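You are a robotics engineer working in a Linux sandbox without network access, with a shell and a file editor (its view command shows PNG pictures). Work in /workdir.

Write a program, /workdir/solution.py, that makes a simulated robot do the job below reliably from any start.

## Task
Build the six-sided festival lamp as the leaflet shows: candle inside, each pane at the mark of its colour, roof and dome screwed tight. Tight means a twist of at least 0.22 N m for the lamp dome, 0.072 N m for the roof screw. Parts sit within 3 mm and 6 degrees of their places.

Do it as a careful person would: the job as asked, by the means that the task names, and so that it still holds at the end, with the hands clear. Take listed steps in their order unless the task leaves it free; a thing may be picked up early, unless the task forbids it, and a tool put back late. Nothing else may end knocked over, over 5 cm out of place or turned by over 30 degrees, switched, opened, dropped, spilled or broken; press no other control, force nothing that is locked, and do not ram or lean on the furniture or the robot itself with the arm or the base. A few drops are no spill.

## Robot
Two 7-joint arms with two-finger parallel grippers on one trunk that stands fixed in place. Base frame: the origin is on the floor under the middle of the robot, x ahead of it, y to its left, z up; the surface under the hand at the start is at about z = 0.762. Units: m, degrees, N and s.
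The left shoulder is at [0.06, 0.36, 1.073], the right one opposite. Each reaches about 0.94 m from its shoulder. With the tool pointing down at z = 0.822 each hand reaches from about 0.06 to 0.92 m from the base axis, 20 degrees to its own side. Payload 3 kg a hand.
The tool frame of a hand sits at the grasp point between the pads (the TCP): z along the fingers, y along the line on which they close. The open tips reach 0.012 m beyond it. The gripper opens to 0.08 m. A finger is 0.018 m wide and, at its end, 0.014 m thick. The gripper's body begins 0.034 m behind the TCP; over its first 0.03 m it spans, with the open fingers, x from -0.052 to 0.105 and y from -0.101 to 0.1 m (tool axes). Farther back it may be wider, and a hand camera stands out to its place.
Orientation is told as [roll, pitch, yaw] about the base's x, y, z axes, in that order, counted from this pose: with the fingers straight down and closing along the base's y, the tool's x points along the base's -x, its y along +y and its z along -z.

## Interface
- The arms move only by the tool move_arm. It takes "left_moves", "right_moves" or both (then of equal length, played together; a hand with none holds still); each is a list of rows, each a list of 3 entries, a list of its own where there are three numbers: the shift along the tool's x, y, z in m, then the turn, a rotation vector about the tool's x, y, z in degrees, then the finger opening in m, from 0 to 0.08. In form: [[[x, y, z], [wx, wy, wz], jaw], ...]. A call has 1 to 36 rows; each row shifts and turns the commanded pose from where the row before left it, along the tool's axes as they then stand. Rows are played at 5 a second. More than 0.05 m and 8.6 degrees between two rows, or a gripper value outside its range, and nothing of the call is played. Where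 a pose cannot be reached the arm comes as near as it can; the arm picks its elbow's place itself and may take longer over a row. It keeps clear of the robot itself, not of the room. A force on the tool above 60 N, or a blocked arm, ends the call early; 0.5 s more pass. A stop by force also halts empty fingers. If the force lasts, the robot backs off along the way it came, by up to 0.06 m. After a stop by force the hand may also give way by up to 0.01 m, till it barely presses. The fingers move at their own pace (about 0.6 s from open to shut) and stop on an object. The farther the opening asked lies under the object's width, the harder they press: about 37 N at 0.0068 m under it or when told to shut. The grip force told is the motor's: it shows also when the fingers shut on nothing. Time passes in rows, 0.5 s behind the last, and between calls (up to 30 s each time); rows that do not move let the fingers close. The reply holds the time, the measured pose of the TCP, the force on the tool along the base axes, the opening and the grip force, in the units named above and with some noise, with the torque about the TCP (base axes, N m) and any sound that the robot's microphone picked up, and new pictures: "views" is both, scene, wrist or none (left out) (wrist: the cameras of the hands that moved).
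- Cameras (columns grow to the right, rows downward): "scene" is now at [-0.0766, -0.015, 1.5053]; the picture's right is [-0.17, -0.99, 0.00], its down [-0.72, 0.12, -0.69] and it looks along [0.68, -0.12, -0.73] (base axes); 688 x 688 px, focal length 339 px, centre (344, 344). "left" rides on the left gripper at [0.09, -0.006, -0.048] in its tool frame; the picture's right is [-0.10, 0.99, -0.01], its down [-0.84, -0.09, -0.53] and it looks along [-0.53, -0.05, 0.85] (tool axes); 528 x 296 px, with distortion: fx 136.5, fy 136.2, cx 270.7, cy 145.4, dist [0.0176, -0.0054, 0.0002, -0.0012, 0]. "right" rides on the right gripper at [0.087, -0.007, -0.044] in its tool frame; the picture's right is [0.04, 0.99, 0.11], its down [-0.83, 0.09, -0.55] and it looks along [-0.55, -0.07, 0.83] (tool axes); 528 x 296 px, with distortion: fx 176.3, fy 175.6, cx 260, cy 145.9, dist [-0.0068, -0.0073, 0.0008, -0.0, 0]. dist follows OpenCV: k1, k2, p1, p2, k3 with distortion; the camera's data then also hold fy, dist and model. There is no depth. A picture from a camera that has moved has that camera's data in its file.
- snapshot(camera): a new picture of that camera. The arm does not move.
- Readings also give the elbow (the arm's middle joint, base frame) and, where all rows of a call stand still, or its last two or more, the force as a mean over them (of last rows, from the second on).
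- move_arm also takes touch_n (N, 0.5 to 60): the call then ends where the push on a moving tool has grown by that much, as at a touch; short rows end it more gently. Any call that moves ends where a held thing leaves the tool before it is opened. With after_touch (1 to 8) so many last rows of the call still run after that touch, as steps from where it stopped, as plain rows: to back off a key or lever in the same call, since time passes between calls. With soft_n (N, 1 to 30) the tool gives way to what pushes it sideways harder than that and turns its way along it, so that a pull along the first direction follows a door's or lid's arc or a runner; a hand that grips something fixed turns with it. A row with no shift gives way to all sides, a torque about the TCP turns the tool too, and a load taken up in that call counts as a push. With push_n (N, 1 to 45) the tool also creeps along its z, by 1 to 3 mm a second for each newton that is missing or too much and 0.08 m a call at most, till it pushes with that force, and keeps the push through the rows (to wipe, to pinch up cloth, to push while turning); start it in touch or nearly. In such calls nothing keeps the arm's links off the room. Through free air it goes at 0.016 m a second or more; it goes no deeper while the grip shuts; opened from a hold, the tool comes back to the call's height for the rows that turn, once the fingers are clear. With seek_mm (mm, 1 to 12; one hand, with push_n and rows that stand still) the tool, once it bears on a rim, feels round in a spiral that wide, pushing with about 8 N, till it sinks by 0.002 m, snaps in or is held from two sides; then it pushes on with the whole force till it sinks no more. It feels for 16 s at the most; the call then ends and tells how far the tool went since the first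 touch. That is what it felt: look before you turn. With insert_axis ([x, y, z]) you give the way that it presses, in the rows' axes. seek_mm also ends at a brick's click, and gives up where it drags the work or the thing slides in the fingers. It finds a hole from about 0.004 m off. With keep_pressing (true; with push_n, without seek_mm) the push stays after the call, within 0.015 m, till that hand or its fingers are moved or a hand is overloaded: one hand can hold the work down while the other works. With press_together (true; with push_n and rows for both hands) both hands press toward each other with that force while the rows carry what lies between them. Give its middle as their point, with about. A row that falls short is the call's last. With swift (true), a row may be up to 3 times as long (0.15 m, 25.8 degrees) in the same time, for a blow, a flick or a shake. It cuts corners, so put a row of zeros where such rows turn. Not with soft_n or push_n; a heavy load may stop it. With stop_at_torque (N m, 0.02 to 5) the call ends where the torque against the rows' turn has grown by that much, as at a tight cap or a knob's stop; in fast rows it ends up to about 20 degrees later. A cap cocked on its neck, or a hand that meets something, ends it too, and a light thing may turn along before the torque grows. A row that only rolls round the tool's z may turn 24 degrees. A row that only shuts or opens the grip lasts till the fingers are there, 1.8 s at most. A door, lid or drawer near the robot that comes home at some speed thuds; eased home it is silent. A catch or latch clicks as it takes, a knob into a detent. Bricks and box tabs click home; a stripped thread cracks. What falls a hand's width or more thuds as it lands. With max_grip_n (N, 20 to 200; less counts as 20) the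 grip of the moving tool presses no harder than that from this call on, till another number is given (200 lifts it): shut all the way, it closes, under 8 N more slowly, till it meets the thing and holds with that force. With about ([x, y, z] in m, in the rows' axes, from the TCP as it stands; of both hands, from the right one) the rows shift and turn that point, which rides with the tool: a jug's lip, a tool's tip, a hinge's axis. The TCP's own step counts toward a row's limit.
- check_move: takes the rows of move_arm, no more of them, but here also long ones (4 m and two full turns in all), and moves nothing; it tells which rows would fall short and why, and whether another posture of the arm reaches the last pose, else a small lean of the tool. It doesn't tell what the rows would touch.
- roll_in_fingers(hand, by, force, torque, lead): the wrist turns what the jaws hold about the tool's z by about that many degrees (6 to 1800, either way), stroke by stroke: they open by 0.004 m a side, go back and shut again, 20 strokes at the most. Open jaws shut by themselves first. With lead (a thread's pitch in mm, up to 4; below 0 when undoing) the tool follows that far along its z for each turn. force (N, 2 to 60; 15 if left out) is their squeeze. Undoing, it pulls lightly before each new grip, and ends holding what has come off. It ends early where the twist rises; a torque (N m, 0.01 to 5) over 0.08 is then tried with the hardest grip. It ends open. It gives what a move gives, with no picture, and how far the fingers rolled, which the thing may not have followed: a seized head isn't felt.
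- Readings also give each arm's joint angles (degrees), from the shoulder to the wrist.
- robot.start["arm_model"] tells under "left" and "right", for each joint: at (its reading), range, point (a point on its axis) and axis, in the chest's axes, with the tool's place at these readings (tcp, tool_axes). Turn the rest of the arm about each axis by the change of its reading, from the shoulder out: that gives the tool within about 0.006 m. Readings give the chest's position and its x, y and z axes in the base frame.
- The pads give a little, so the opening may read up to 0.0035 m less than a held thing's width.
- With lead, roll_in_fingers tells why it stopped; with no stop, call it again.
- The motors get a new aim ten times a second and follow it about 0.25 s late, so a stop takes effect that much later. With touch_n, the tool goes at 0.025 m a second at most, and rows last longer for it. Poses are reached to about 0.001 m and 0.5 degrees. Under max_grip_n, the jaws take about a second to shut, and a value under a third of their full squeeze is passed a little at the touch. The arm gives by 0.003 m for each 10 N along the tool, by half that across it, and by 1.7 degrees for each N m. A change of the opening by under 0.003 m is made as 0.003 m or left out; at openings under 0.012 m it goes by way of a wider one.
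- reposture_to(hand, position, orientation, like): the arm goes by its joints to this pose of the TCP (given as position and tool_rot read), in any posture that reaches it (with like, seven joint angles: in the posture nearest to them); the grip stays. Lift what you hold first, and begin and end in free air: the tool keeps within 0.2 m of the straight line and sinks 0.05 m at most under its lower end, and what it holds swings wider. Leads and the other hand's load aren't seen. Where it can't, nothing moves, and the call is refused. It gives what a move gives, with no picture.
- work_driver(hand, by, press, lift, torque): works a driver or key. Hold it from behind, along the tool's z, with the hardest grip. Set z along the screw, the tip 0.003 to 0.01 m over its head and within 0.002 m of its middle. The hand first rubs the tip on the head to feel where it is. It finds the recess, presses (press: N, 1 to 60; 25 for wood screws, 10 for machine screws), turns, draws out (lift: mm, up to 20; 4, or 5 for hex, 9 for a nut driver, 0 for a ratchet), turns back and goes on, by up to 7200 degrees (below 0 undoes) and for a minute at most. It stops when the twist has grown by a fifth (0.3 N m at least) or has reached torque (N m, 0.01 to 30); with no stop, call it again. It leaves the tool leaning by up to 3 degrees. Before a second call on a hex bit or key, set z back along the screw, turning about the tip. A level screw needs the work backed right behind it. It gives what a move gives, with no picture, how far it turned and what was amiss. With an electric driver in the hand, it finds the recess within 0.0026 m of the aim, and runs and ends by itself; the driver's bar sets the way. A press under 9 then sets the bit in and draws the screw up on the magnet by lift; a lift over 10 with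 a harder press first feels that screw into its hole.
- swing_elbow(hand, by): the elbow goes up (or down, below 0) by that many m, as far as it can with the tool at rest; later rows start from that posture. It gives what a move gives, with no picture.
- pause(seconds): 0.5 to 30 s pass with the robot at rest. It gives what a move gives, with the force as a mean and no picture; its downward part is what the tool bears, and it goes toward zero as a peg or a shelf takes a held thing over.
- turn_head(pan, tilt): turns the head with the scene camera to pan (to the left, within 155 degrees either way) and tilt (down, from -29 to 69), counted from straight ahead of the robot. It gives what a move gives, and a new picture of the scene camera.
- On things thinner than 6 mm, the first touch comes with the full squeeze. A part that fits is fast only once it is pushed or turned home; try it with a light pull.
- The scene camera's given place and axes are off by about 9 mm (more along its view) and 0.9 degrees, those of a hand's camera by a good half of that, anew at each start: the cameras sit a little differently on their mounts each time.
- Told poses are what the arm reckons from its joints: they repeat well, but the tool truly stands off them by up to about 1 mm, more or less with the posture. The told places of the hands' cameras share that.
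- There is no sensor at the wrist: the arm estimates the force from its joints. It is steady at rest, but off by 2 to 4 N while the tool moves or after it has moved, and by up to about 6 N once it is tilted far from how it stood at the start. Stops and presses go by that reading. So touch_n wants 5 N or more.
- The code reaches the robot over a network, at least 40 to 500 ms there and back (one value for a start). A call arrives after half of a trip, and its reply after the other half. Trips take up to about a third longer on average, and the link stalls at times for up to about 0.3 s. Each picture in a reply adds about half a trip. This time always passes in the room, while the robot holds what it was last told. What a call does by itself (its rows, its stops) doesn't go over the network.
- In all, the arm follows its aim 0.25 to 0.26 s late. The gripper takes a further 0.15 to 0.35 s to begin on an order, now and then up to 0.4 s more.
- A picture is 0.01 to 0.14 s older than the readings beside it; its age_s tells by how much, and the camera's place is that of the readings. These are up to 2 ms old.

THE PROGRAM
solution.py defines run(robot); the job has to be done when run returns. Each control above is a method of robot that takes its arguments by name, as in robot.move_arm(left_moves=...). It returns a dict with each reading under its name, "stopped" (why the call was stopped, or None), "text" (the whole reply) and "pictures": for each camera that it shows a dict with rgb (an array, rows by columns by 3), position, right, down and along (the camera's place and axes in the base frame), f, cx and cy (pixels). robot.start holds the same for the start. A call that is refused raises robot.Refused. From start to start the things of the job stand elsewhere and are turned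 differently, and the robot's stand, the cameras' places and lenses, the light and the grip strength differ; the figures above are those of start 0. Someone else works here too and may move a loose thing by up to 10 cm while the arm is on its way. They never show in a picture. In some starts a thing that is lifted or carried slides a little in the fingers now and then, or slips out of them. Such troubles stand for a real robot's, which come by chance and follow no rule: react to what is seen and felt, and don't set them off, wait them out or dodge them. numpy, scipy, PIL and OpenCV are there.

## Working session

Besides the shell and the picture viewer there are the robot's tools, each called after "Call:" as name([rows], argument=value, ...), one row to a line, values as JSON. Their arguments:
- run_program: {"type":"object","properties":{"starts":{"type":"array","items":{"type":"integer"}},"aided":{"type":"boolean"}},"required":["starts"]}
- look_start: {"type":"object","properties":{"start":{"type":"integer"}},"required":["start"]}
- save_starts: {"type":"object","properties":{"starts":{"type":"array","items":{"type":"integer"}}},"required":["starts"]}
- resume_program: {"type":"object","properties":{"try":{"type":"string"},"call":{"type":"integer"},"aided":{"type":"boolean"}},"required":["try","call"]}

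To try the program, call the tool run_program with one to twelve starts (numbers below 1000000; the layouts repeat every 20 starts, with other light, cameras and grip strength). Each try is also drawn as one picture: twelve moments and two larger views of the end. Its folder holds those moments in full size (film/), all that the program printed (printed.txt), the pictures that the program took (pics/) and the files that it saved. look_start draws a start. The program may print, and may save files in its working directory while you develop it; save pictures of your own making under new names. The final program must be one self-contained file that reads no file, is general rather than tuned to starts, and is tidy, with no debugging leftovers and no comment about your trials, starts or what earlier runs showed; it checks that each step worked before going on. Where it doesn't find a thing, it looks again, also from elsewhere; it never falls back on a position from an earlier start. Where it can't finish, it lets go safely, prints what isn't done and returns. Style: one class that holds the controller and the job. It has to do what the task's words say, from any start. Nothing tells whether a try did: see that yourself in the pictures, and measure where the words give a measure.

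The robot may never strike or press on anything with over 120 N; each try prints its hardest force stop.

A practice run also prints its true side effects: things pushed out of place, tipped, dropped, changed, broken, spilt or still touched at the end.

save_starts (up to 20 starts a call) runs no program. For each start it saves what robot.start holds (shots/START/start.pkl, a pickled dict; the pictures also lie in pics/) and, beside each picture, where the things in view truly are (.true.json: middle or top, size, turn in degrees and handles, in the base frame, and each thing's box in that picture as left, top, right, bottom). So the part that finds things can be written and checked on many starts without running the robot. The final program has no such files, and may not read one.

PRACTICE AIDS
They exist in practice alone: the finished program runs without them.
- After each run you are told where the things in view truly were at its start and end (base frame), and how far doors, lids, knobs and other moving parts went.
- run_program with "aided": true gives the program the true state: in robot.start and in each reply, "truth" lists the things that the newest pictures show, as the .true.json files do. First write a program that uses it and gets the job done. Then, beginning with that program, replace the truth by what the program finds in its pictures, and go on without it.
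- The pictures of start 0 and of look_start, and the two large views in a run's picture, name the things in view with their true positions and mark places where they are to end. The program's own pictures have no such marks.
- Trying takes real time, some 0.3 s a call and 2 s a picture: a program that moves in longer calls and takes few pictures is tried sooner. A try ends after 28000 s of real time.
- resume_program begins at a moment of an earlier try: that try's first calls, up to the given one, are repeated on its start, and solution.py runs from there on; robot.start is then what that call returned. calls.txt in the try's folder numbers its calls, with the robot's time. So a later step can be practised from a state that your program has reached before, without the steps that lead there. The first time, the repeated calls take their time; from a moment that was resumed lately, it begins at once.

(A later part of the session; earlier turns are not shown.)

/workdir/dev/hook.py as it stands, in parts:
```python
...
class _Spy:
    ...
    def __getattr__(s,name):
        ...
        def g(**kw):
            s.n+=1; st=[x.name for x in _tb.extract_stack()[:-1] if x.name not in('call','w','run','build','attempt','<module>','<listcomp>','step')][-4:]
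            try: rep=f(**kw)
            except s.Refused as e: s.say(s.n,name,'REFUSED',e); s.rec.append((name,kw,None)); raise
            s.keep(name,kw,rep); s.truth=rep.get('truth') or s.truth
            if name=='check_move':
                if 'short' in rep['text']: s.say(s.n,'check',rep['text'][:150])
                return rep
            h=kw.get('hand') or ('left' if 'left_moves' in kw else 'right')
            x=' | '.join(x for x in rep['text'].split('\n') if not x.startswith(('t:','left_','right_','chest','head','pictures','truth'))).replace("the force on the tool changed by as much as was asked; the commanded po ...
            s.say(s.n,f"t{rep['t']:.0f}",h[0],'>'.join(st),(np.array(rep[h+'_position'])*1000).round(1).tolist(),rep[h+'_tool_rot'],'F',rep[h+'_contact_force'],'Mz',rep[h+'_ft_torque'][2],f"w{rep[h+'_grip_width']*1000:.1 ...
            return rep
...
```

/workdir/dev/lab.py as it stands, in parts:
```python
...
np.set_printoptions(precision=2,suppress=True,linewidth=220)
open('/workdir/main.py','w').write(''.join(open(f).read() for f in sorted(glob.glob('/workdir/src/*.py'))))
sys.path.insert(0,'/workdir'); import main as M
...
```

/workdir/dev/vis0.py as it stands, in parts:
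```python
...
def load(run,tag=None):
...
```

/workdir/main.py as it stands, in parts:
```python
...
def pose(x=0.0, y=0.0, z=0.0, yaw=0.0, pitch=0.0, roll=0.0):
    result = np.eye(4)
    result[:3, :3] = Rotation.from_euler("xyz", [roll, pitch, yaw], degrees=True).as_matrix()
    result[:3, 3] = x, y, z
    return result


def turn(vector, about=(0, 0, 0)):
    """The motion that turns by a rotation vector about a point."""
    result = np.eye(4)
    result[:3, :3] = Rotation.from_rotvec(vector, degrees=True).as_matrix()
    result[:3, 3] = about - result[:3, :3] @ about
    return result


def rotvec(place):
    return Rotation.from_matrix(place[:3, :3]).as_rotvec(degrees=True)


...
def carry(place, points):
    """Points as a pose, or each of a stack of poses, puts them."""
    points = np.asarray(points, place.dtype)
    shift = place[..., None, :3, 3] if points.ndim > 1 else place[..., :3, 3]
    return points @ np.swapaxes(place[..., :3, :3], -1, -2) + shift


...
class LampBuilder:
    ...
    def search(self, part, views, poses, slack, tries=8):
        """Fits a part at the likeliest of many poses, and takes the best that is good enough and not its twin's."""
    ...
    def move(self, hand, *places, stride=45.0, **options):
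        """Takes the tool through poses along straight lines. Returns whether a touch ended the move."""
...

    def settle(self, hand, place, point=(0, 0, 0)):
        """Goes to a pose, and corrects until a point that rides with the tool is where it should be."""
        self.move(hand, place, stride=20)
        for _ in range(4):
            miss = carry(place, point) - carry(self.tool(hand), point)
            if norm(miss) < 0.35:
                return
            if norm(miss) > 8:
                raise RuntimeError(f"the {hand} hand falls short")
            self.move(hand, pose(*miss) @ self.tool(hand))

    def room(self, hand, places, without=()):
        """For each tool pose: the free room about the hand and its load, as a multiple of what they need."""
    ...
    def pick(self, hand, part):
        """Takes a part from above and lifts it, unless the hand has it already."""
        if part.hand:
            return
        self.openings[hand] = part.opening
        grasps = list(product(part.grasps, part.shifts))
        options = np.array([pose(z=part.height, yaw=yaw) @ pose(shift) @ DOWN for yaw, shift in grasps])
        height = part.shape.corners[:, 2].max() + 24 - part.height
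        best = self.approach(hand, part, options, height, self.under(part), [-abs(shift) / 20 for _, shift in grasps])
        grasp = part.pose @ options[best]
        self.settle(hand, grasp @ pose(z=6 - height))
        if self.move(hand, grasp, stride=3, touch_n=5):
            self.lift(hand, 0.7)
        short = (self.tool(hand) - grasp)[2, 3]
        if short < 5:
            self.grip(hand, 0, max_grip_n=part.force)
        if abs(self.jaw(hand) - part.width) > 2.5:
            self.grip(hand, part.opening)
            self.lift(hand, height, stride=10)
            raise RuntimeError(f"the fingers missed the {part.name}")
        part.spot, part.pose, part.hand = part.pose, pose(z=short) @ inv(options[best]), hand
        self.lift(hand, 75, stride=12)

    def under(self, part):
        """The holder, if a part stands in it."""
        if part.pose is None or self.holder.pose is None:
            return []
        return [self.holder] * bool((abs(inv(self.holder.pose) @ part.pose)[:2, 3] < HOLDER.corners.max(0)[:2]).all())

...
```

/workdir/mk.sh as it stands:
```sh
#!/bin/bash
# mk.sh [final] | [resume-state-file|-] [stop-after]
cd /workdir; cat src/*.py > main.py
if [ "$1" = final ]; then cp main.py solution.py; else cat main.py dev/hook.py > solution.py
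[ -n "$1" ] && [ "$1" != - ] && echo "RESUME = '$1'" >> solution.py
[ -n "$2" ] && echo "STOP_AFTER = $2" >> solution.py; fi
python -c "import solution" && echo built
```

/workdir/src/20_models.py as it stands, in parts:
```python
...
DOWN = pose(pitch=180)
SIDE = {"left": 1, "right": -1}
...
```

```bash
cd /workdir && cat > dev/lg.sh <<'EOF'
#!/bin/bash
# lg.sh run from to : show the log between two call numbers
awk -v a=$2 -v b=$3 '/^[0-9]/{n=$1} n>=a&&n<=b' /workdir/runs/$1*/log.txt | sed -E "s/, /,/g; s/(left|right) joints allow[^]]*\]( \| )?//; s/stops so far[^|]*(\| )?//; s/_run[a-z_]*>//g; s/>move / /; s/>rest / /" | cut -c1-${4:-210}
EOF
chmod +x dev/lg.sh; L=runs/026_start14/log.txt; n=$(grep -m1 "stops so far" $L | cut -d' ' -f1); dev/lg.sh 026 $((n-4)) $((n+3)) 420; grep "===" $L | tr '\n' ' '; grep -c PIC $L; grep -E "lower>lift.*TOUCH|heard|check " $L | sed -E "s/, /,/g; s/(left|right) joints allow[^]]*\]//" | cut -c1-170
```

```text
341 t524 r start_screw>pick>settle [344.7,-225.9,829.9] [0.1,0.1,118.2] F [0.9,-2.3,-0.1] Mz 0.0 w17.7  
342 t525 r start_screw>pick>settle [344.8,-225.7,831.2] [0.0,0.0,118.2] F [0.9,0.3,-1.4] Mz 0.0 w17.7  
343 t525 r start_screw>pick>settle [343.6,-226.9,830.1] [0.1,0.1,118.2] F [-1.1,-0.2,-0.4] Mz 0.11 w17.7  
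344 t526 r start_screw>pick>settle [343.9,-225.7,830.2] [0.1,0.1,118.2] F [0.3,-0.6,-1.0] Mz 0.1 w17.7  
345 t528 r start_screw>pick [344.7,-226.2,820.4] [0.1,0.1,117.7] F [-0.4,0.2,0.6] Mz 0.07 w17.7  stopped in row 4 (right hand): the force on the tool passed its limit at 60 N (the readings are from after the stop); the commanded pose is now the measured one
346 t529 r start_screw>pick>lift [344.7,-226.2,820.5] [0.1,0.1,117.7] F [-0.2,0.2,0.7] Mz 0.06 w17.7  
347 t530 r start_screw>pick>grip [344.6,-226.4,821.5] [0.1,0.1,117.7] F [-1.2,0.1,-1.5] Mz 0.15 w7.1  
348 t532 r start_screw>pick>lift [344.7,-226.1,896.5] [0.1,0.0,117.7] F [-1.5,-0.4,0.5] Mz -0.01 w7.1  
=== 0 finding the parts (call 0) === 1 the candle (call 30) === 2 the front pane (call 58) === 3 the back pane (call 90) === 4 the front right pane (call 124) === 5 the back left pane (call 158) === 6 the front left pane (call 192) === 7 the back right pane (call 226) === 8 the roof (call 257) === 9 starting screw 1 (call 286) === 10 starting screw 2 (call 328) === 11 tightening screw 1 (call 366) === 12 tightening screw 2 (call 390) === 13 putting the screwdriver back (call 402) === 14 the dome (call 416) === 15 tightening the dome (call 478) 89
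54 t105 r fit_candle>lower>lift>move [495.2,-70.9,883.2] [-0.3,0.8,72.5] F [-0.3,-0.9,0.6] Mz 0.04 w36.7   | stopped in row 13 (right hand): TOUCH
282 t425 r fit_roof>lower>lift>move [493.9,-69.8,933.3] [-0.3,-0.3,-0.4] F [-0.7,-0.9,-1.7] Mz -0.02 w15.6   | stopped in row 9 (right hand): TOUCH
317 t472 r start_screw>lower>lift>move [496.3,-3.9,933.8] [-0.1,-0.3,88.5] F [-0.4,-1.7,0.1] Mz -0.03 w7.5   | stopped in row 8 (right hand): TOUCH
355 t540 r start_screw>lower>lift>move [493.3,-136.2,933.9] [0.2,-0.8,88.9] F [0.3,0.5,1.6] Mz -0.15 w7.8   | stops so far: 1,the hardest at 60 N | stopped in row 7 (righ
389 t625 r _run_module_as_main>_run_code>drive_screw [493.6,-6.1,1115.1] [-0.8,-1.3,60.5] F [0.3,-2.1,-6.7] Mz 0.01 w41.8  heard: click | stops so far: 1,the hardest at 6
401 t661 r _run_module_as_main>_run_code>drive_screw [494.1,-135.0,1115.1] [-0.1,-0.2,90.1] F [-0.2,-0.7,-7.0] Mz 0.15 w41.8  heard: click | stops so far: 1,the hardest a
414 t684 r return_driver>lower>lift>move [548.1,-406.3,994.3] [-0.4,0.0,87.9] F [-0.4,-1.0,-2.0] Mz 0.0 w42.2   | stops so far: 1,the hardest at 60 N | stopped in row 12 
478 t778 r fit_dome>lower>lift>move [494.6,-70.6,975.1] [-0.4,-1.5,76.0] F [-0.2,-2.1,-2.5] Mz -0.05 w25.8   | stops so far: 1,the hardest at 60 N | stopped in row 20 (ri
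```

```bash
cd /workdir
cat > dev/t16.py <<'EOF'
from lab import *
R=pickle.load(open(glob.glob(f'/workdir/runs/{sys.argv[1]}*/rec.pkl')[0],'rb')); a,b_=map(int,sys.argv[2:4])
def tool(r,h): ro,p,y=r[h+'_tool_rot']; return pose(*np.multiply(r[h+'_position'],1000),y,p,ro)@DOWN
C={h:tool(R[0][2],h) for h in SIDE}
for n,(name,kw,r) in enumerate(R):
    if name in('start','check_move'): continue
    h=kw.get('hand') or ('left' if 'left_moves' in kw else 'right'); c0=C[h]
    if name=='move_arm' and not r['stopped']:
        for s,w,j in kw[h+'_moves']: C[h]=C[h]@pose(*np.multiply(s,1000))@turn(w)
    else: C[h]=tool(r,h)
    if a<=n<=b_: print(n,h[0],len(kw.get(h+'_moves',[])),'cmd step',(C[h]-c0)[:3,3].round(1),'meas-cmd',(tool(r,h)-C[h])[:3,3].round(1),rotvec(tool(r,h)@inv(C[h])).round(1),'STOP' if r['stopped'] else '')
EOF
cd dev; python t16.py 026 31 85
```

```text
32 r 19 cmd step [ -92.2 -168.7  -86.2] meas-cmd [0.1 0.  0.1] [0.1 0.2 0.1] 
33 r 1 cmd step [0. 0. 0.] meas-cmd [-0.1 -0.1 -0. ] [ 0.1  0.2 -0. ] 
34 r 4 cmd step [ 34.1 -10.3 -14.9] meas-cmd [ 0.7 -0.4 -0.3] [ 0.1 -0.  -0.1] 
35 r 1 cmd step [0. 0. 0.] meas-cmd [ 0.5 -0.3  0. ] [ 0.2 -0.1 -0.1] 
36 r 1 cmd step [-1.  -0.1 -6.3] meas-cmd [ 0.4  0.2 -0.1] [ 0.3 -0.4 -0.2] 
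37 r 1 cmd step [ 0.1 -0.5  0.2] meas-cmd [ 0.3  0.7 -0.4] [ 0.3 -0.4 -0.2] 
38 r 1 cmd step [ 0.1 -0.5  0.3] meas-cmd [ 0.2  0.4 -0.5] [ 0.3  0.1 -0.1] 
39 r 13 cmd step [  0.2   0.2 -37.9] meas-cmd [ 0.2 -0.1  0.6] [ 0.2 -0.2 -0.2] 
40 r 1 cmd step [0. 0. 0.] meas-cmd [ 0.2 -0.1  0.7] [ 0.2 -0.3 -0.2] 
41 r 7 cmd step [ 0.4  0.3 75. ] meas-cmd [ 0.1 -0.2  0.7] [ 0.2 -0.3 -0.2] 
43 r 7 cmd step [ 58.3 142.9  77.3] meas-cmd [-0.1  0.3  0.5] [0.  0.1 0.1] 
44 r 1 cmd step [0. 0. 0.] meas-cmd [-0.1 -0.1  0.3] [0.  0.1 0.1] 
45 r 4 cmd step [ 33.7 -10.8 -13.7] meas-cmd [-0.2 -0.2  0.3] [ 0.1 -0.2  0. ] 
46 r 1 cmd step [0. 0. 0.] meas-cmd [-0.1 -0.1  0.1] [ 0.1 -0.2  0. ] 
47 r 1 cmd step [ 0.4  0.4 -7.6] meas-cmd [-0.5 -0.2  0.8] [ 0.2 -0.   0.1] 
48 r 1 cmd step [ 0.6 -0.1 -0.7] meas-cmd [-0.  -0.4  0.3] [ 0.2 -0.   0.1] 
49 r 1 cmd step [-0.5  0.2  0.6] meas-cmd [ 0.2 -0.5 -0.2] [ 0.2 -0.   0.1] 
50 r 1 cmd step [-0.3  0.2  0.5] meas-cmd [ 0.6 -0.9  0.2] [ 0.2 -0.   0.1] 
51 r 1 cmd step [-0.4  0.4 -0.4] meas-cmd [0.  0.  0.5] [0.1 0.  0.1] 
52 r 6 cmd step [   0.4   -1.  -101.3] meas-cmd [-0.1 -0.2  0.3] [0.3 0.1 0. ] 
53 r 1 cmd step [0.3 0.4 0.2] meas-cmd [-0.  -0.2  0.4] [0.2 0.2 0. ] 
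54 r 13 cmd step [ -0.1  -0.6 -13.1] meas-cmd [0. 0. 0.] [-0.  0.  0.] STOP
55 r 1 cmd step [0. 0. 0.] meas-cmd [ 0.   0.  -0.1] [-0.  0.  0.] 
56 r 4 cmd step [ 0.  0. 50.] meas-cmd [ 0.3 -0.1 -0.3] [-0.   0.  -0.1] 
57 r 4 cmd step [-33.4  10.7  14.8] meas-cmd [-0.2 -0.2  0.2] [-0.2 -0.3 -0.2] 
58 r 1 cmd step [0. 0. 0.] meas-cmd [-0.1 -0.2  0.1] [-0.2 -0.3 -0.2] 
59 r 15 cmd step [ -17.1 -369.6  160.6] meas-cmd [-1.3  0.4 -0.2] [-0.1 -0.3 -0.2] 
61 l 11 cmd step [ 109.4 -158.5 -176.3] meas-cmd [ 0.9 -0.1  1.2] [ 0.2 -0.1 -0.1] 
62 l 1 cmd step [0. 0. 0.] meas-cmd [ 1.3 -0.2  0.7] [ 0.2 -0.1 -0.2] 
63 l 4 cmd step [ -6.4 -34.9 -14.7] meas-cmd [ 1.1 -1.1  0.7] [-0.1 -0.1  0.2] 
64 l 1 cmd step [0. 0. 0.] meas-cmd [ 1.1 -0.9  0.7] [-0.1 -0.1  0.2] 
65 l 1 cmd step [ 0.4  0.6 -6.8] meas-cmd [ 0.9 -0.5  0.4] [-0.1  0.2  0. ] 
66 l 1 cmd step [ 0.2 -0.4  0.4] meas-cmd [ 0.8 -0.2  0.3] [-0.1  0.1  0. ] 
67 l 10 cmd step [  0.3  -0.2 -27.8] meas-cmd [ 0.5 -0.5  1. ] [-0.2 -0.1 -0.2] 
68 l 1 cmd step [0. 0. 0.] meas-cmd [ 0.6 -0.5  1.1] [-0.2 -0.1  0.1] 
69 l 7 cmd step [ 0.2 -0.2 75. ] meas-cmd [0.6 0.3 0.2] [-0.1 -0.2  0.1] 
71 l 13 cmd step [ -97.3 -166.2   78.8] meas-cmd [ 0.5 -0.1  0.7] [-0.2  0.   0. ] 
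72 l 1 cmd step [0. 0. 0.] meas-cmd [0.6 0.1 0.7] [-0.2  0.   0. ] 
73 l 4 cmd step [-34.8   1.4 -15.5] meas-cmd [1.4 0.4 1.1] [-0.3  0.  -0. ] 
74 l 1 cmd step [0. 0. 0.] meas-cmd [1.4 0.5 1.1] [-0.2  0.  -0. ] 
75 l 1 cmd step [ -1.6 -10.5  -9.7] meas-cmd [0.4 0.1 0.9] [-0.3 -0.3 -0.1] 
76 l 1 cmd step [0.4 0.5 0.2] meas-cmd [ 1.1 -0.3  0.9] [-0.4 -0.3 -0.1] 
77 l 1 cmd step [-0.7  0.5 -0. ] meas-cmd [1.  0.4 0.7] [-0.4 -0.3 -0.1] 
78 l 1 cmd step [ 0.1 -0.7  0.2] meas-cmd [0.5 0.1 1.3] [-0.4 -0.3 -0.1] 
79 l 1 cmd step [ 0.4  0.3 -0.7] meas-cmd [ 1.3 -0.6  0.9] [-0.4 -0.3 -0.1] 
80 l 3 cmd step [-0.3  0.4 -7.5] meas-cmd [ 1.3 -0.2  0.6] [-0.5 -0.1 -0.1] 
81 l 5 cmd step [-0.1 -4.5  0.3] meas-cmd [1.2 0.5 1.3] [ 0.1  0.1 -0.1] 
82 l 6 cmd step [ 0.  -0.  -5.5] meas-cmd [1.4 0.4 1.5] [ 0.4 -0.1 -0.1] 
83 l 4 cmd step [ 0.3 13.2 -3.4] meas-cmd [ 0.9 -0.1  1.3] [-0.3  0.   0. ] 
84 l 6 cmd step [  0.6   0.1 -11.2] meas-cmd [ 0.7 -0.8  1.1] [-0.  -0.1  0.1] 
85 l 16 cmd step [  0.1   0.9 -77.7] meas-cmd [ 0.6 -0.9  0.8] [ 0.1 -0.2  0.2] 
```

```bash
cd /workdir && cat > dev/ed.py <<'EOF'
import glob
def sub(a,b):
    hits=[f for f in glob.glob('/workdir/src/*.py')+['/workdir/dev/hook.py'] if a in open(f).read()]
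    assert len(hits)==1 and open(hits[0]).read().count(a)==1,(hits,a[:80])
    s=open(hits[0]).read(); open(hits[0],'w').write(s.replace(a,b))
def method(name,text):
    "replace a whole method (text may be empty or hold several)"
    import re
    for f in glob.glob('/workdir/src/*.py'):
        s=open(f).read(); m=re.search(r'^(    @staticmethod\n)?    def '+name+r'\(.*?(?=^\n    def |^\n    @|^\n    # ---|^\n\ndef |\Z)',s,re.S|re.M)
        if m: open(f,'w').write(s[:m.start()]+text.lstrip('\n')+s[m.end()+(not text):]); return
    raise KeyError(name)
EOF
cd dev && python - <<'EOF'
from ed import *
method('settle','''
    def settle(self, hand, place, point=(0, 0, 0)):
        """Goes to a pose, and corrects until a point that rides with the tool is where it should be."""
        self.move(hand, place, stride=15)
        for _ in range(3):
            miss = carry(place, point) - carry(self.tool(hand), point)
            if norm(miss * (1, 1, 0.3)) < 0.5:
                return
            if norm(miss) > 8:
                raise RuntimeError(f"the {hand} hand falls short")
            self.move(hand, pose(*0.7 * miss) @ self.tool(hand))
''')
sub('''        if self.move(hand, grasp, stride=3, touch_n=5):
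''','''        creep = [grasp @ pose(z=-gap) for gap in np.arange(5.6, 0, -0.7)] if self.under(part) else []
        if self.move(hand, *creep, grasp, stride=3, touch_n=5):
''')
sub("'<listcomp>','step')","'<listcomp>','step','_run_code','_run_module_as_main','move','rest')")
sub("'pictures','truth')))","'pictures','truth','left joints','right joints','stops so')))")
EOF
cd ..; ./mk.sh
```

```text
built
```

Call:
run_program(starts=[6,17,1,9], aided=true)

```text
start 6: the program ran to its end; ended at 197 s after 101 calls; force stops 0; side effects: mosaic pane5 is still touched; picture: runs/027_start6/film.png
truly, at the start (base frame, m): blue mosaic pane middle [0.692, 0.124, 0.802], turned 74.0 degrees; red mosaic pane middle [0.622, 0.13, 0.802], turned 172.0 degrees; yellow mosaic pane middle [0.527, 0.014, 0.802], turned -10.0 degrees; blue mosaic pane middle [0.607, 0.013, 0.802], turned -12.0 degrees; red mosaic pane middle [0.686, 0.005, 0.802], turned 170.0 degrees; yellow mosaic pane middle [0.543, 0.136, 0.802], turned 12.0 degrees; battery candle middle [0.54, -0.289, 0.798], turned -174.0 degrees; lamp roof middle [0.517, -0.487, 0.769], turned 172.0 degrees; lamp dome middle [0.714, -0.321, 0.785], turned -99.0 degrees; electric cross screwdriver middle [0.679, -0.455, 0.909], turned -94.0 degrees; way bar (green end pushed in: it drives in; red: o middle [0.675, -0.456, 0.858], slid to 0.005 (shut -0.005, open 0.005); lamp frame middle [0.63, -0.153, 0.811], turned -92.0 degrees; tool block middle [0.681, -0.458, 0.785], turned -93.0 degrees; lamp board middle [0.61, -0.159, 0.754], turned -93.0 degrees
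truly, at the end (base frame, m): blue mosaic pane middle [0.573, -0.152, 0.818], turned 88.0 degrees; red mosaic pane middle [0.622, 0.13, 0.802], turned 172.0 degrees; yellow mosaic pane middle [0.527, 0.014, 0.802], turned -10.0 degrees; blue mosaic pane middle [0.606, 0.209, 1.029], turned -43.0 degrees; red mosaic pane middle [0.686, 0.005, 0.802], turned 170.0 degrees; yellow mosaic pane middle [0.543, 0.136, 0.802], turned 12.0 degrees; battery candle middle [0.629, -0.153, 0.814], turned 156.0 degrees; lamp roof middle [0.517, -0.487, 0.769], turned 172.0 degrees; roof screw middle [0.464, -0.257, 0.757], turned 51.0 degrees; lamp dome middle [0.714, -0.321, 0.785], turned -99.0 degrees; electric cross screwdriver middle [0.679, -0.455, 0.909], turned -94.0 degrees; way bar (green end pushed in: it drives in; red: o middle [0.675, -0.456, 0.858], slid to 0.005 (shut -0.005, open 0.005); electric cross screwdriver shaft middle [0.681, -0.457, 0.805], turned to 0.1 degrees (shut 0.0, open 360.0); tool block middle [0.681, -0.458, 0.785], turned -93.0 degrees
truly, parts that move: way bar (green end pushed in: it drives in; red: o slides from -5 (shut) to 5 (open) mm: 5 at the start, 5 to 5 on the way, 5 at the end; electric cross screwdriver shaft turns from 0 (shut) to 360 (open) degrees: 0.1 at the start, 0.1 to 0.1 on the way, 0.1 at the end
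[94] Trouble with the back pane: the left hand doesn't reach
[96] Trouble with the back pane: the left hand doesn't reach
[98] Trouble with the back pane: the left hand doesn't reach
[100] Trouble with the back pane: the left hand doesn't reach
[101] Not done: the back pane, the front right pane, the back left pane, the front left pane, the back right pane, the roof, starting screw 1, starting screw 2, tightening screw 1, tightening screw 2, putting the screwdriver back, the dome, tightening the dome
[101] sim 196s real 214s

start 17: the program ran to its end; ended at 998 s after 414 calls; force stops 0; side effects: none; picture: runs/027_start17/film.png
truly, at the start (base frame, m): yellow mosaic pane middle [0.494, 0.114, 0.797], turned -90.0 degrees; red mosaic pane middle [0.563, 0.225, 0.797], turned 105.0 degrees; blue mosaic pane middle [0.505, 0.235, 0.797], turned -171.0 degrees; yellow mosaic pane middle [0.658, 0.23, 0.797], turned -168.0 degrees; red mosaic pane middle [0.677, 0.107, 0.8], turned -90.0 degrees; blue mosaic pane middle [0.584, 0.114, 0.797], turned -90.0 degrees; battery candle middle [0.547, -0.223, 0.793], turned -54.0 degrees; lamp roof middle [0.49, -0.361, 0.763], turned -62.0 degrees; roof screw middle [0.438, -0.185, 0.751], turned 124.0 degrees; roof screw middle [0.434, -0.211, 0.751], turned 119.0 degrees; lamp dome middle [0.699, -0.254, 0.78], turned -68.0 degrees; electric cross screwdriver middle [0.617, -0.376, 0.904], turned -125.0 degrees; way bar (green end pushed in: it drives in; red: o middle [0.614, -0.374, 0.853], slid to 0.005 (shut -0.005, open 0.005); tool block middle [0.62, -0.376, 0.78], turned -99.0 degrees; lamp frame middle [0.597, -0.054, 0.806], turned -94.0 degrees; lamp board middle [0.584, -0.057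, 0.749], turned -90.0 degrees
truly, at the end (base frame, m): yellow mosaic pane middle [0.654, -0.059, 0.813], turned -94.0 degrees; red mosaic pane middle [0.566, -0.101, 0.813], turned 146.0 degrees; blue mosaic pane middle [0.573, -0.003, 0.813], turned -154.0 degrees; yellow mosaic pane middle [0.541, -0.049, 0.813], turned 86.0 degrees; red mosaic pane middle [0.629, -0.007, 0.813], turned -34.0 degrees; blue mosaic pane middle [0.622, -0.106, 0.813], turned -154.0 degrees; battery candle middle [0.597, -0.055, 0.809], turned -84.0 degrees; lamp roof middle [0.598, -0.055, 0.879], turned -95.0 degrees; lamp dome middle [0.598, -0.055, 0.906], turned -19.0 degrees; electric cross screwdriver middle [0.621, -0.376, 0.904], turned -124.0 degrees; way bar (green end pushed in: it drives in; red: o middle [0.617, -0.373, 0.853], slid to 0.005 (shut -0.005, open 0.005); electric cross screwdriver shaft middle [0.621, -0.376, 0.8], turned to -3700.6 degrees (shut 0.0, open 360.0); tool block middle [0.62, -0.377, 0.78], turned -99.0 degrees
truly, parts that move: way bar (green end pushed in: it drives in; red: o slides from -5 (shut) to 5 (open) mm: 5 at the start, 5 to 5 on the way, 5 at the end; electric cross screwdriver shaft turns from 0 (shut) to 360 (open) degrees: -0 at the start, -3700.6 to -0 on the way, -3700.6 at the end
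[272] Trouble with starting screw 1: the fingers missed the screw
[282] Trouble with starting screw 1: the fingers missed the screw
[414] The lamp is built.
[414] sim 997s real 1386s

start 1: the program ran to its end; ended at 415 s after 267 calls; force stops 0; side effects: mosaic roof is still touched; picture: runs/027_start1/film.png
truly, at the start (base frame, m): blue mosaic pane middle [0.727, 0.238, 0.798], turned 178.0 degrees; yellow mosaic pane middle [0.52, 0.126, 0.798], turned 78.0 degrees; red mosaic pane middle [0.643, 0.123, 0.798], turned -3.0 degrees; blue mosaic pane middle [0.726, 0.118, 0.798], turned 146.0 degrees; yellow mosaic pane middle [0.561, 0.238, 0.798], turned 162.0 degrees; red mosaic pane middle [0.637, 0.239, 0.798], turned -91.0 degrees; battery candle middle [0.589, -0.2, 0.794], turned 171.0 degrees; lamp roof middle [0.56, -0.351, 0.764], turned -39.0 degrees; lamp dome middle [0.731, -0.244, 0.781], turned -8.0 degrees; electric cross screwdriver middle [0.715, -0.388, 0.905], turned -91.0 degrees; way bar (green end pushed in: it drives in; red: o middle [0.71, -0.388, 0.854], slid to 0.005 (shut -0.005, open 0.005); tool block middle [0.716, -0.387, 0.781], turned -91.0 degrees; lamp frame middle [0.654, -0.052, 0.807], turned -91.0 degrees; lamp board middle [0.634, -0.051, 0.75], turned -91.0 degrees
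truly, at the end (base frame, m): blue mosaic pane middle [0.711, -0.053, 0.814], turned 90.0 degrees; yellow mosaic pane middle [0.625, -0.102, 0.814], turned 149.0 degrees; red mosaic pane middle [0.627, -0.002, 0.814], turned -150.0 degrees; blue mosaic pane middle [0.597, -0.05, 0.814], turned 89.0 degrees; yellow mosaic pane middle [0.683, -0.003, 0.814], turned 149.0 degrees; red mosaic pane middle [0.682, -0.102, 0.814], turned -151.0 degrees; battery candle middle [0.654, -0.052, 0.81], turned 140.0 degrees; lamp roof middle [0.609, -0.411, 1.061], turned -35.0 degrees; lamp dome middle [0.731, -0.244, 0.781], turned -8.0 degrees; electric cross screwdriver middle [0.715, -0.388, 0.905], turned -91.0 degrees; way bar (green end pushed in: it drives in; red: o middle [0.71, -0.388, 0.854], slid to 0.005 (shut -0.005, open 0.005); lamp frame middle [0.654, -0.052, 0.807], turned -91.0 degrees; lamp board middle [0.634, -0.051, 0.75], turned -91.0 degrees; electric cross screwdriver shaft middle [0.716, -0.388, 0.801], turned to -0.0 degrees (shut 0.0, open 360.0); tool block middle [0.716, -0.387, 0.781], turned -91.0 degrees; festival lamp leaflet middle [0.958, -0.045, 0.866], turned -89.0 degrees
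truly, parts that move: way bar (green end pushed in: it drives in; red: o slides from -5 (shut) to 5 (open) mm: 5 at the start, 5 to 5 on the way, 5 at the end; electric cross screwdriver shaft turns from 0 (shut) to 360 (open) degrees: -0 at the start, -0 to -0 on the way, -0 at the end
[224] Trouble with the back right pane: the red pane catches 3 mm down its grooves
[256] Trouble with the roof: the right hand doesn't reach
[259] Trouble with the roof: the right hand doesn't reach
[262] Trouble with the roof: the right hand doesn't reach
[265] Trouble with the roof: the right hand doesn't reach
[267] Not done: the roof, starting screw 1, starting screw 2, tightening screw 1, tightening screw 2, putting the screwdriver back, the dome, tightening the dome
[267] sim 415s real 611s

start 9: the program ran to its end; ended at 379 s after 244 calls; force stops 0; side effects: mosaic pane0 is still touched; picture: runs/027_start9/film.png
truly, at the start (base frame, m): yellow mosaic pane middle [0.631, 0.082, 0.806], turned -7.0 degrees; blue mosaic pane middle [0.462, 0.099, 0.806], turned 25.0 degrees; red mosaic pane middle [0.527, -0.006, 0.806], turned 93.0 degrees; yellow mosaic pane middle [0.632, -0.036, 0.806], turned 30.0 degrees; blue mosaic pane middle [0.552, 0.091, 0.806], turned -17.0 degrees; red mosaic pane middle [0.452, -0.021, 0.806], turned -29.0 degrees; battery candle middle [0.441, -0.338, 0.802], turned 87.0 degrees; lamp roof middle [0.409, -0.509, 0.772], turned 144.0 degrees; roof screw middle [0.392, -0.317, 0.769], turned 101.0 degrees; roof screw middle [0.39, -0.347, 0.769], turned -118.0 degrees; lamp dome middle [0.567, -0.414, 0.789], turned -165.0 degrees; electric cross screwdriver middle [0.583, -0.539, 0.913], turned -95.0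 degrees; way bar (green end pushed in: it drives in; red: o middle [0.579, -0.538, 0.862], slid to 0.005 (shut -0.005, open 0.005); electric cross screwdriver shaft middle [0.584, -0.539, 0.809], turned to 0.0 degrees (shut 0.0, open 360.0); tool block middle [0.584, -0.539, 0.789], turned -95.0 degrees; lamp frame middle [0.548, -0.199, 0.815], turned -95.0 degrees
truly, at the end (base frame, m): yellow mosaic pane middle [0.49, -0.195, 0.822], turned -95.0 degrees; blue mosaic pane middle [0.515, -0.246, 0.822], turned 145.0 degrees; red mosaic pane middle [0.569, -0.247, 0.945], turned 25.0 degrees; yellow mosaic pane middle [0.605, -0.204, 0.822], turned 85.0 degrees; blue mosaic pane middle [0.58, -0.152, 0.822], turned -35.0 degrees; red mosaic pane middle [0.524, -0.147, 0.822], turned -155.0 degrees; battery candle middle [0.547, -0.2, 0.818], turned 56.0 degrees; lamp roof middle [0.409, -0.509, 0.772], turned 144.0 degrees; lamp dome middle [0.567, -0.414, 0.789], turned -165.0 degrees; electric cross screwdriver middle [0.583, -0.54, 0.913], turned -95.0 degrees; lamp frame middle [0.548, -0.199, 0.815], turned -95.0 degrees; way bar (green end pushed in: it drives in; red: o middle [0.579, -0.539, 0.862], slid to 0.005 (shut -0.005, open 0.005); lamp board middle [0.528, -0.198, 0.758], turned -95.0 degrees; electric cross screwdriver shaft middle [0.584, -0.539, 0.809], turned to -0.0 degrees (shut 0.0, open 360.0); tool block middle [0.584, -0.539, 0.789], turned -95.0 degrees; festival lamp leaflet middle [0.859, -0.223, 0.876], turned -106.0 degrees
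truly, parts that move: way bar (green end pushed in: it drives in; red: o slides from -5 (shut) to 5 (open) mm: 5 at the start, 5 to 5 on the way, 5 at the end; electric cross screwdriver shaft turns from 0 (shut) to 360 (open) degrees: 0 at the start, 0 to 0 on the way, -0 at the end
[212] Trouble with the back right pane: the left hand falls short
[222] Trouble with the back right pane: the red pane catches 2 mm down its grooves
[232] Trouble with the back right pane: the red pane catches 2 mm down its grooves
[243] Trouble with the back right pane: the red pane catches 0 mm down its grooves
[244] Not done: the back right pane, the roof, starting screw 1, starting screw 2, tightening screw 1, tightening screw 2, putting the screwdriver back, the dome, tightening the dome
[244] sim 379s real 521s
```

```bash
cd /workdir; for k in 6 1 9; do echo "--- $k"; grep -E "check|reach" runs/027_start$k/log.txt | sed 's/, /,/g' | cut -c1-330 | awk '!s[substr($0,5)]++' | head -7; done; python - <<'EOF'
import pickle
R=pickle.load(open('/workdir/runs/027_start9/rec.pkl','rb')); last=None
for n,(a,k,r) in enumerate(R):
    for t in r.get('truth',[]):
        if 'leaflet' in t['name'] and (t['centre'],t['yaw'])!=last: last=(t['centre'],t['yaw']); print(n,last)
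EOF
dev/lg.sh 027_start17 256 292 | grep -v picture
```

```text
--- 6
8 t18 l survey>look_around>picture_from>travel [728.0,-60.0,1022.1] [-0.2,0.2,-160.0] F [-1.4,-0.4,0.0] Mz -0.06 w40.2  left hand out of reach,approached as far as the arm can: row 5 (row 5: the arm is stretched; short by 0.011 m and 0.0 degrees)
    checked ['candle','0.8767123287671232','0.7692307692307693']
    checked ['blue pane','0.6896551724137931','0.3333333333333333']
93 check left hand would fall short: row 3,4 (row 3: the arm is stretched; short by 0.014 m and 5.0 degrees; no clear posture reaches the last pose from here;
94 check left hand would fall short: row 3,4 (row 3: the arm is stretched; short by 0.015 m and 8.0 degrees; no clear posture reaches the last pose from here;
!!! Trouble with the back pane: the left hand doesn't reach
100 check left hand would fall short: row 3,4 (row 3: the arm is stretched; short by 0.015 m and 8.0 degrees; no clear posture reaches the last pose from here;
--- 1
    checked ['candle','0.6756756756756757','0.7692307692307693']
    checked ['blue pane','0.8125','0.375']
97 t175 l aim>approach>picture_from>travel [745.5,-43.8,992.0] [-0.1,0.0,-88.0] F [1.2,1.5,0.0] Mz 0.08 w4.0  left hand out of reach,approached as far as the arm can: row 14 (row 14: the arm is stretched; short by 0.01 m and 3.0 degrees)
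    checked ['blue pane','0.7714285714285715','0.8']
    checked ['yellow pane','0.6296296296296297','0.75']
    checked ['yellow pane','0.6666666666666666','0.8']
    checked ['red pane','0.6296296296296297','0.625']
--- 9
    checked ['candle','0.7916666666666666','0.7692307692307693']
    checked ['yellow pane','0.8','0.625']
99 t178 l aim>approach>picture_from>travel [637.4,-185.5,999.8] [-0.2,0.0,-101.8] F [-0.8,1.1,-0.2] Mz -0.03 w4.1  left hand out of reach,approached as far as the arm can: row 10 (row 10: the arm is stretched; short by 0.022 m and 7.0 degrees)
113 t200 l fit_pane>confirm>picture_from>travel [634.0,-206.7,918.4] [0.2,-0.2,-94.5] F [-0.1,1.7,0.5] Mz 0.02 w21.9  left hand out of reach,approached as far as the arm can: row 3 (row 3: the arm is stretched; short by 0.005 m and 0.0 degrees)
    checked ['yellow pane','0.8','0.8']
    checked ['blue pane','0.6923076923076923','0.75']
    checked ['blue pane','0.8125','0.8']
6 ([0.859, -0.223, 0.876], -106.0)
    search screw  True [0.46,0.45,0.45,0.33] [438.5,-183.8,744.4,-0.0,0.0,-4.4] err [0.5,1.2,-0.1] yaw -38.4 lean 0.0/0 0.8s
    search screw  True [0.65] [438.6,-184.6,744.7,-0.0,0.0,-4.4] err [0.6,0.4,0.2] yaw -38.4 lean 0.0/0 0.1s
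267 t536 r start_screw>pick>settle [431.8,-183.3,775.7] [-0.1,0.4,-4.4] F [-2.0,0.8,0.8] Mz 0.02 w18.2  
268 t537 r start_screw>pick>settle [432.9,-183.8,775.8] [-0.1,0.4,-4.4] F [-1.3,1.6,-1.0] Mz 0.03 w18.2  
269 t539 r start_screw>pick [432.7,-184.5,770.1] [-0.2,-0.1,-4.4] F [-2.6,1.0,3.9] Mz 0.12 w18.2  stopped in row 4 (right hand): TOUCH
270 t540 r start_screw>pick>lift [432.6,-184.5,770.1] [-0.1,-0.1,-4.4] F [-1.6,0.6,0.5] Mz 0.13 w18.2  
271 t541 r start_screw>pick>grip [432.6,-184.5,770.1] [-0.1,-0.1,-4.4] F [-1.6,0.5,0.5] Mz 0.14 w18.2  
272 t542 r start_screw>pick>lift [432.2,-184.4,789.0] [-0.1,-0.1,-4.3] F [-2.1,0.2,-0.9] Mz -0.19 w18.2  
!!! Trouble with starting screw 1: the fingers missed the screw
    search screw  True [0.7] [438.1,-184.6,745.1,-0.0,0.0,-4.4] err [0.1,0.4,0.6] yaw -38.4 lean 0.0/0 0.1s
278 t551 r start_screw>pick>settle [432.2,-183.7,775.8] [-0.1,0.4,-4.4] F [-1.6,-1.9,-0.6] Mz -0.07 w18.2  
279 t553 r start_screw>pick [431.5,-184.4,770.0] [-0.1,0.3,-4.4] F [-2.1,-0.7,-0.1] Mz 0.12 w18.2  stopped in row 4 (right hand): TOUCH
280 t554 r start_screw>pick>lift [431.7,-184.4,771.2] [-0.1,0.3,-4.4] F [-1.5,-1.7,-0.4] Mz 0.1 w18.2  
281 t555 r start_screw>pick>grip [431.6,-184.4,771.1] [-0.1,0.3,-4.4] F [-1.6,-1.8,-0.4] Mz 0.11 w18.2  
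282 t557 r start_screw>pick>lift [431.6,-184.8,788.4] [-0.1,0.2,-4.4] F [0.1,-0.1,-1.9] Mz -0.02 w18.2  
!!! Trouble with starting screw 1: the fingers missed the screw
    search screw  True [0.65] [437.9,-184.3,745.4,-0.0,0.0,-4.4] err [-0.1,0.7,0.9] yaw -38.4 lean 0.0/0 0.1s
288 t565 r start_screw>pick>settle [431.9,-184.4,776.8] [0.3,0.2,-4.4] F [0.6,-2.5,0.0] Mz -0.01 w18.2  
289 t567 r start_screw>pick>settle [432.2,-184.4,776.7] [0.3,0.2,-4.4] F [-0.3,-2.2,-0.4] Mz 0.04 w18.2  
290 t568 r start_screw>pick>settle [432.5,-183.1,775.5] [0.3,0.2,-4.4] F [-0.9,0.2,0.7] Mz 0.08 w18.2  
291 t569 r start_screw>pick>settle [431.2,-184.3,776.6] [0.3,0.2,-4.4] F [-1.5,-1.6,0.6] Mz 0.09 w18.2  
292 t571 r start_screw>pick [432.2,-184.0,764.5] [-0.1,0.0,-4.5] F [-1.7,-0.5,0.5] Mz -0.08 w18.2  
```

```bash
cd /workdir; python - <<'EOF'
import pickle
R=pickle.load(open('/workdir/runs/027_start1/rec.pkl','rb'))
for n in (255,256): print(R[n][2]['text'],[[round(x,2) for x in r[0]+r[1]] for r in R[n][1]['right_moves']])
for n in range(236,255):
    r=R[n][2]
    if 'left_position' in r and n in(238,239,240,241,242,243,244,254): print(n,r['left_position'],r['left_joint angles'],r['text'][-170:] if 'reach' in r['text'] else '')
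EOF
dev/lg.sh 027_start1 216 225; grep -h "out of reach" runs/027_start17/log.txt runs/026*/log.txt | sed 's/, /,/g' | cut -c1-300
```

```text
right hand would fall short: row 2, 3, 4 (row 2: the arm would meet the other arm; short by 0.039 m and 7.0 degrees; no clear posture reaches the last pose from here; it does with the tool turned by [-8.0, -29.0, 0.0] degrees about the base axes) [[0.0, -0.0, -0.12, -0.1, -0.3, -0.0], [-0.13, 0.09, 0.0, 0.0, -0.0, 26.08], [-0.07, 0.14, 0.0, 0.0, -0.0, 26.08], [0.0, 0.0, 0.08, 0.3, -0.18, -0.0]]
right hand would fall short: row 2, 3, 4 (row 2: the arm would meet the other arm; short by 0.039 m and 16.0 degrees; no clear posture reaches the last pose from here; it does with the tool turned by [-8.0, -29.0, 0.0] degrees about the base axes) [[0.0, -0.0, -0.12, -0.1, -0.3, -0.0], [-0.13, 0.09, 0.0, -0.0, 0.0, -63.92], [-0.14, -0.07, 0.0, -0.0, 0.0, -63.92], [-0.0, -0.0, 0.08, -0.3, 0.18, -0.0]]
238 [0.6835, -0.1001, 0.8566] [35.0, 55.6, 2.9, 64.8, -5.2, 57.9, -111.5] 
239 [0.684, -0.1001, 0.8967] [34.7, 52.4, 3.3, 64.4, -5.3, 61.4, -111.6] 
240 [0.7004, -0.131, 0.9132] [36.5, 64.1, 3.5, 40.9, -5.4, 73.3, -111.3] 
241 [0.7001, -0.1308, 0.9125] [36.5, 64.2, 3.5, 40.9, -5.4, 73.3, -111.3] 
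242 [0.699, -0.1299, 0.9613] [36.6, 66.2, 3.9, 29.9, -5.0, 82.8, -112.0] he tool's z of: [100.0, -230.0]
chest position: [0.0001, -0.0, 1.0727]
chest axes: [[1.0, 0.0, -0.0001], [0.0, 1.0, 0.0], [0.0001, 0.0, 1.0]]
head pan, tilt: [-4.2, 49.2]
244 [0.699, -0.1298, 0.9612] [36.6, 65.6, 3.9, 31.0, -5.1, 82.2, -112.0] 
254 [0.6991, -0.13, 0.9611] [36.6, 65.7, 3.9, 31.0, -5.1, 82.2, -112.0] 
216 t348 l fit_pane>thread>settle [689.4,-96.3,970.1] [0.9,-5.9,-151.3] F [-1.5,-0.2,-1.4] Mz -0.2 w4.0  
217 t349 l fit_pane>thread>settle [689.9,-95.5,969.8] [0.9,-5.8,-151.3] F [-0.1,-0.3,-3.5] Mz -0.17 w4.0  
218 t350 l fit_pane>thread>settle [689.7,-96.7,969.7] [0.8,-5.8,-151.3] F [-0.9,0.2,-1.9] Mz -0.19 w4.0  
219 t351 l fit_pane>thread [690.9,-96.5,962.1] [0.8,-5.8,-150.8] F [-0.3,0.2,-0.3] Mz -0.03 w4.0  
220 t352 l fit_pane>thread [693.3,-94.1,961.3] [0.8,-5.9,-151.3] F [-0.6,0.1,-0.7] Mz -0.01 w4.0  
221 t354 l fit_pane>thread>lift [693.1,-94.0,957.1] [0.8,-5.9,-151.3] F [-0.7,-0.8,0.3] Mz 0.07 w4.0  
222 t356 l fit_pane>thread [684.9,-100.8,960.3] [0.8,-0.5,-151.3] F [-2.3,-1.8,-0.6] Mz 0.06 w4.0  stopped in row 4 (left hand): TOUCH
223 t357 l fit_pane>thread [684.9,-100.0,960.3] [1.0,0.0,-151.4] F [-0.6,2.0,0.6] Mz 0.09 w4.0  stopped in row 5 (left hand): TOUCH
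224 t358 l fit_pane>lift [685.7,-99.5,980.4] [0.8,0.7,-151.3] F [-0.5,0.9,-2.1] Mz -0.2 w4.0  
!!! Trouble with the back right pane: the red pane catches 3 mm down its grooves
216 t435 l fit_pane>thread>settle [628.6,-102.4,967.8] [0.3,-6.9,-154.2] F [0.0,-0.2,0.3] Mz -0.02 w4.1  
217 t436 l fit_pane>thread>settle [628.8,-101.4,967.9] [0.3,-6.9,-154.2] F [0.6,0.6,0.6] Mz -0.01 w4.1  
218 t437 l fit_pane>thread>settle [628.2,-101.7,968.4] [0.3,-7.0,-154.2] F [0.5,0.0,0.4] Mz 0.0 w4.1  
219 t439 l fit_pane>thread [628.2,-102.1,960.3] [0.3,-6.9,-153.7] F [0.3,-0.2,2.3] Mz 0.12 w4.1  
220 t441 l fit_pane>thread [631.2,-100.7,960.4] [-0.1,-7.1,-153.7] F [-1.8,-0.8,1.0] Mz 0.1 w4.1  
221 t443 l fit_pane>thread>lift [631.1,-100.9,955.3] [-0.1,-7.2,-153.7] F [-1.9,-0.5,1.3] Mz 0.11 w4.1  
222 t445 l fit_pane>thread [621.1,-105.8,952.2] [0.4,0.6,-153.8] F [-1.0,1.1,0.5] Mz -0.13 w4.1  
223 t447 l fit_pane>thread [621.0,-105.5,940.1] [0.1,0.3,-153.8] F [-1.1,1.3,0.2] Mz -0.11 w4.1  
224 t451 l fit_pane>thread [620.6,-105.9,863.6] [0.5,0.0,-153.8] F [0.8,0.6,0.9] Mz -0.05 w4.1  
225 t454 l fit_pane>thread [621.2,-106.5,855.2] [0.4,0.1,-153.9] F [-1.2,0.8,1.5] Mz -0.04 w4.1  stopped in row 7 (left hand): TOUCH
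```

```bash
cd /workdir && sed -i 's#/workdir/runs/$1\*/log.txt#$(ls /workdir/runs/$1*/log.txt | head -1)#' dev/lg.sh; dev/lg.sh 027_start1/ 213 215; dev/lg.sh 027_start1/ 228 242 330| grep -v picture; cd dev; python t16.py 027_start1/ 219 223
```

```text
ls: cannot access '/workdir/runs/027_start1/*/log.txt': No such file or directory
ls: cannot access '/workdir/runs/027_start1/*/log.txt': No such file or directory
Traceback (most recent call last):
  File "/workdir/dev/t16.py", line 2, in <module>
    R=pickle.load(open(glob.glob(f'/workdir/runs/{sys.argv[1]}*/rec.pkl')[0],'rb')); a,b_=map(int,sys.argv[2:4])
                       ~~~~~~~~~~~~~~~~~~~~~~~~~~~~~~~~~~~~~~~~~~~~~~~~~~^^^
IndexError: list index out of range
```

```bash
cd /workdir && sed -i 's#$(ls /workdir/runs/$1\*/log.txt | head -1)#/workdir/runs/$1/log.txt#' dev/lg.sh; sed -i "s#glob.glob(f'/workdir/runs/{sys.argv\[1\]}\*/rec.pkl')\[0\]#f'/workdir/runs/{sys.argv[1]}/rec.pkl'#" dev/t16.py; dev/lg.sh 027_start1 213 215; dev/lg.sh 027_start1 229 242 330| grep -v picture; cd dev; python t16.py 027_start1 219 223
```

```text
213 t344 l aim>approach>picture_from>picture [696.9,-115.9,992.4] [-0.3,0.0,-147.9] F [-0.3,-1.1,-1.6] Mz 0.09 w4.0 PIC 
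214 t346 l aim>approach>picture_from>travel [683.0,-102.4,978.9] [0.3,0.3,-150.6] F [0.2,0.5,-1.4] Mz 0.02 w4.0  
215 t347 l aim>approach>picture_from>picture [682.9,-102.5,978.9] [0.3,0.2,-150.6] F [0.3,0.5,-1.6] Mz 0.02 w4.0 PIC 
    search red pane HELD True [0.66] [-3.3,-0.3,94.5,-179.7,-1.2,-0.4] err [1.2,-0.7,0.4] yaw 0.7 lean 1.0/3 0.1s
    search frame  True [0.65] [653.5,-53.1,745.8,-0.3,-0.2,-0.8] err [-0.7,-0.7,-0.2] yaw 0.2 lean 0.4/0 0.1s
    search red pane HELD True [0.65] [-8.1,-0.3,94.3,-179.7,-3.3,0.0] err [-1.1,-1.2,0.1] yaw -0.2 lean 2.1/3 0.1s
    search frame  True [0.65] [653.1,-52.8,746.0,-0.3,-0.1,-0.8] err [-1.0,-0.4,-0.0] yaw 0.2 lean 0.3/0 0.1s
230 t364 l fit_pane>thread>settle [690.8,-95.3,969.7] [0.4,-3.8,-150.9] F [-0.7,-0.6,-1.6] Mz 0.16 w4.0  
231 t366 l fit_pane>thread [691.5,-95.7,962.2] [0.5,-3.8,-150.8] F [-0.2,0.0,0.0] Mz 0.11 w4.0  
232 t367 l fit_pane>thread [693.9,-93.9,962.5] [1.0,-3.8,-150.6] F [-1.9,-1.5,-1.8] Mz -0.07 w4.0  
233 t369 l fit_pane>thread>lift [693.8,-94.1,956.4] [1.1,-4.1,-150.6] F [-1.6,-2.4,0.2] Mz 0.13 w4.0  
234 t370 l fit_pane>thread [684.0,-99.1,954.0] [0.6,3.5,-150.6] F [0.8,-1.1,-0.9] Mz -0.06 w4.0  
235 t372 l fit_pane>thread [683.6,-99.9,943.7] [0.5,3.6,-150.6] F [0.1,0.1,-1.2] Mz 0.09 w4.0  
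236 t376 l fit_pane>thread [683.3,-101.2,866.0] [0.6,3.8,-150.9] F [-1.2,-2.6,2.4] Mz 0.13 w4.0  
237 t378 l fit_pane>thread [683.3,-101.5,856.8] [0.7,3.3,-150.8] F [1.5,-3.1,0.9] Mz 0.13 w4.0  stopped in row 8 (left hand): TOUCH
238 t380 l fit_pane>let_go>grip [683.5,-100.1,856.6] [0.8,2.6,-150.8] F [0.2,0.5,-1.4] Mz 0.07 w22.1  
239 t381 l fit_pane>let_go>lift [684.0,-100.1,896.7] [0.8,2.6,-150.8] F [0.4,-0.6,-2.4] Mz -0.06 w22.1  
    checked ['red pane','0.7878787878787878','0.6']
=== 8 the roof (call 241)
242 t385 l fit_roof>make_way>park>travel [699.0,-129.9,961.3] [0.5,1.8,-150.8] F [1.1,0.8,-0.7] Mz 0.02 w22.1  left hand out of reach,approached as far as the arm can: row 2 (row 2: the arm is stretched; short by 0.028 m and 0.0 degrees)
219 l 3 cmd step [ 0.2  0.3 -7.7] meas-cmd [-3.3 15.9  0.6] [ 0.2 -0.   2.8] 
220 l 4 cmd step [ 2.6  1.9 -0.2] meas-cmd [-3.4 16.4 -0. ] [0.1 0.1 2.7] 
221 l 6 cmd step [ 0.  -0.  -5.5] meas-cmd [-3.6 16.5  1.3] [0.1 0.1 2.7] 
222 l 4 cmd step [-11.8   9.7   4.5] meas-cmd [0. 0. 0.] [0. 0. 0.] STOP
223 l 9 cmd step [0.  0.8 0. ] meas-cmd [0. 0. 0.] [0. 0. 0.] STOP
```

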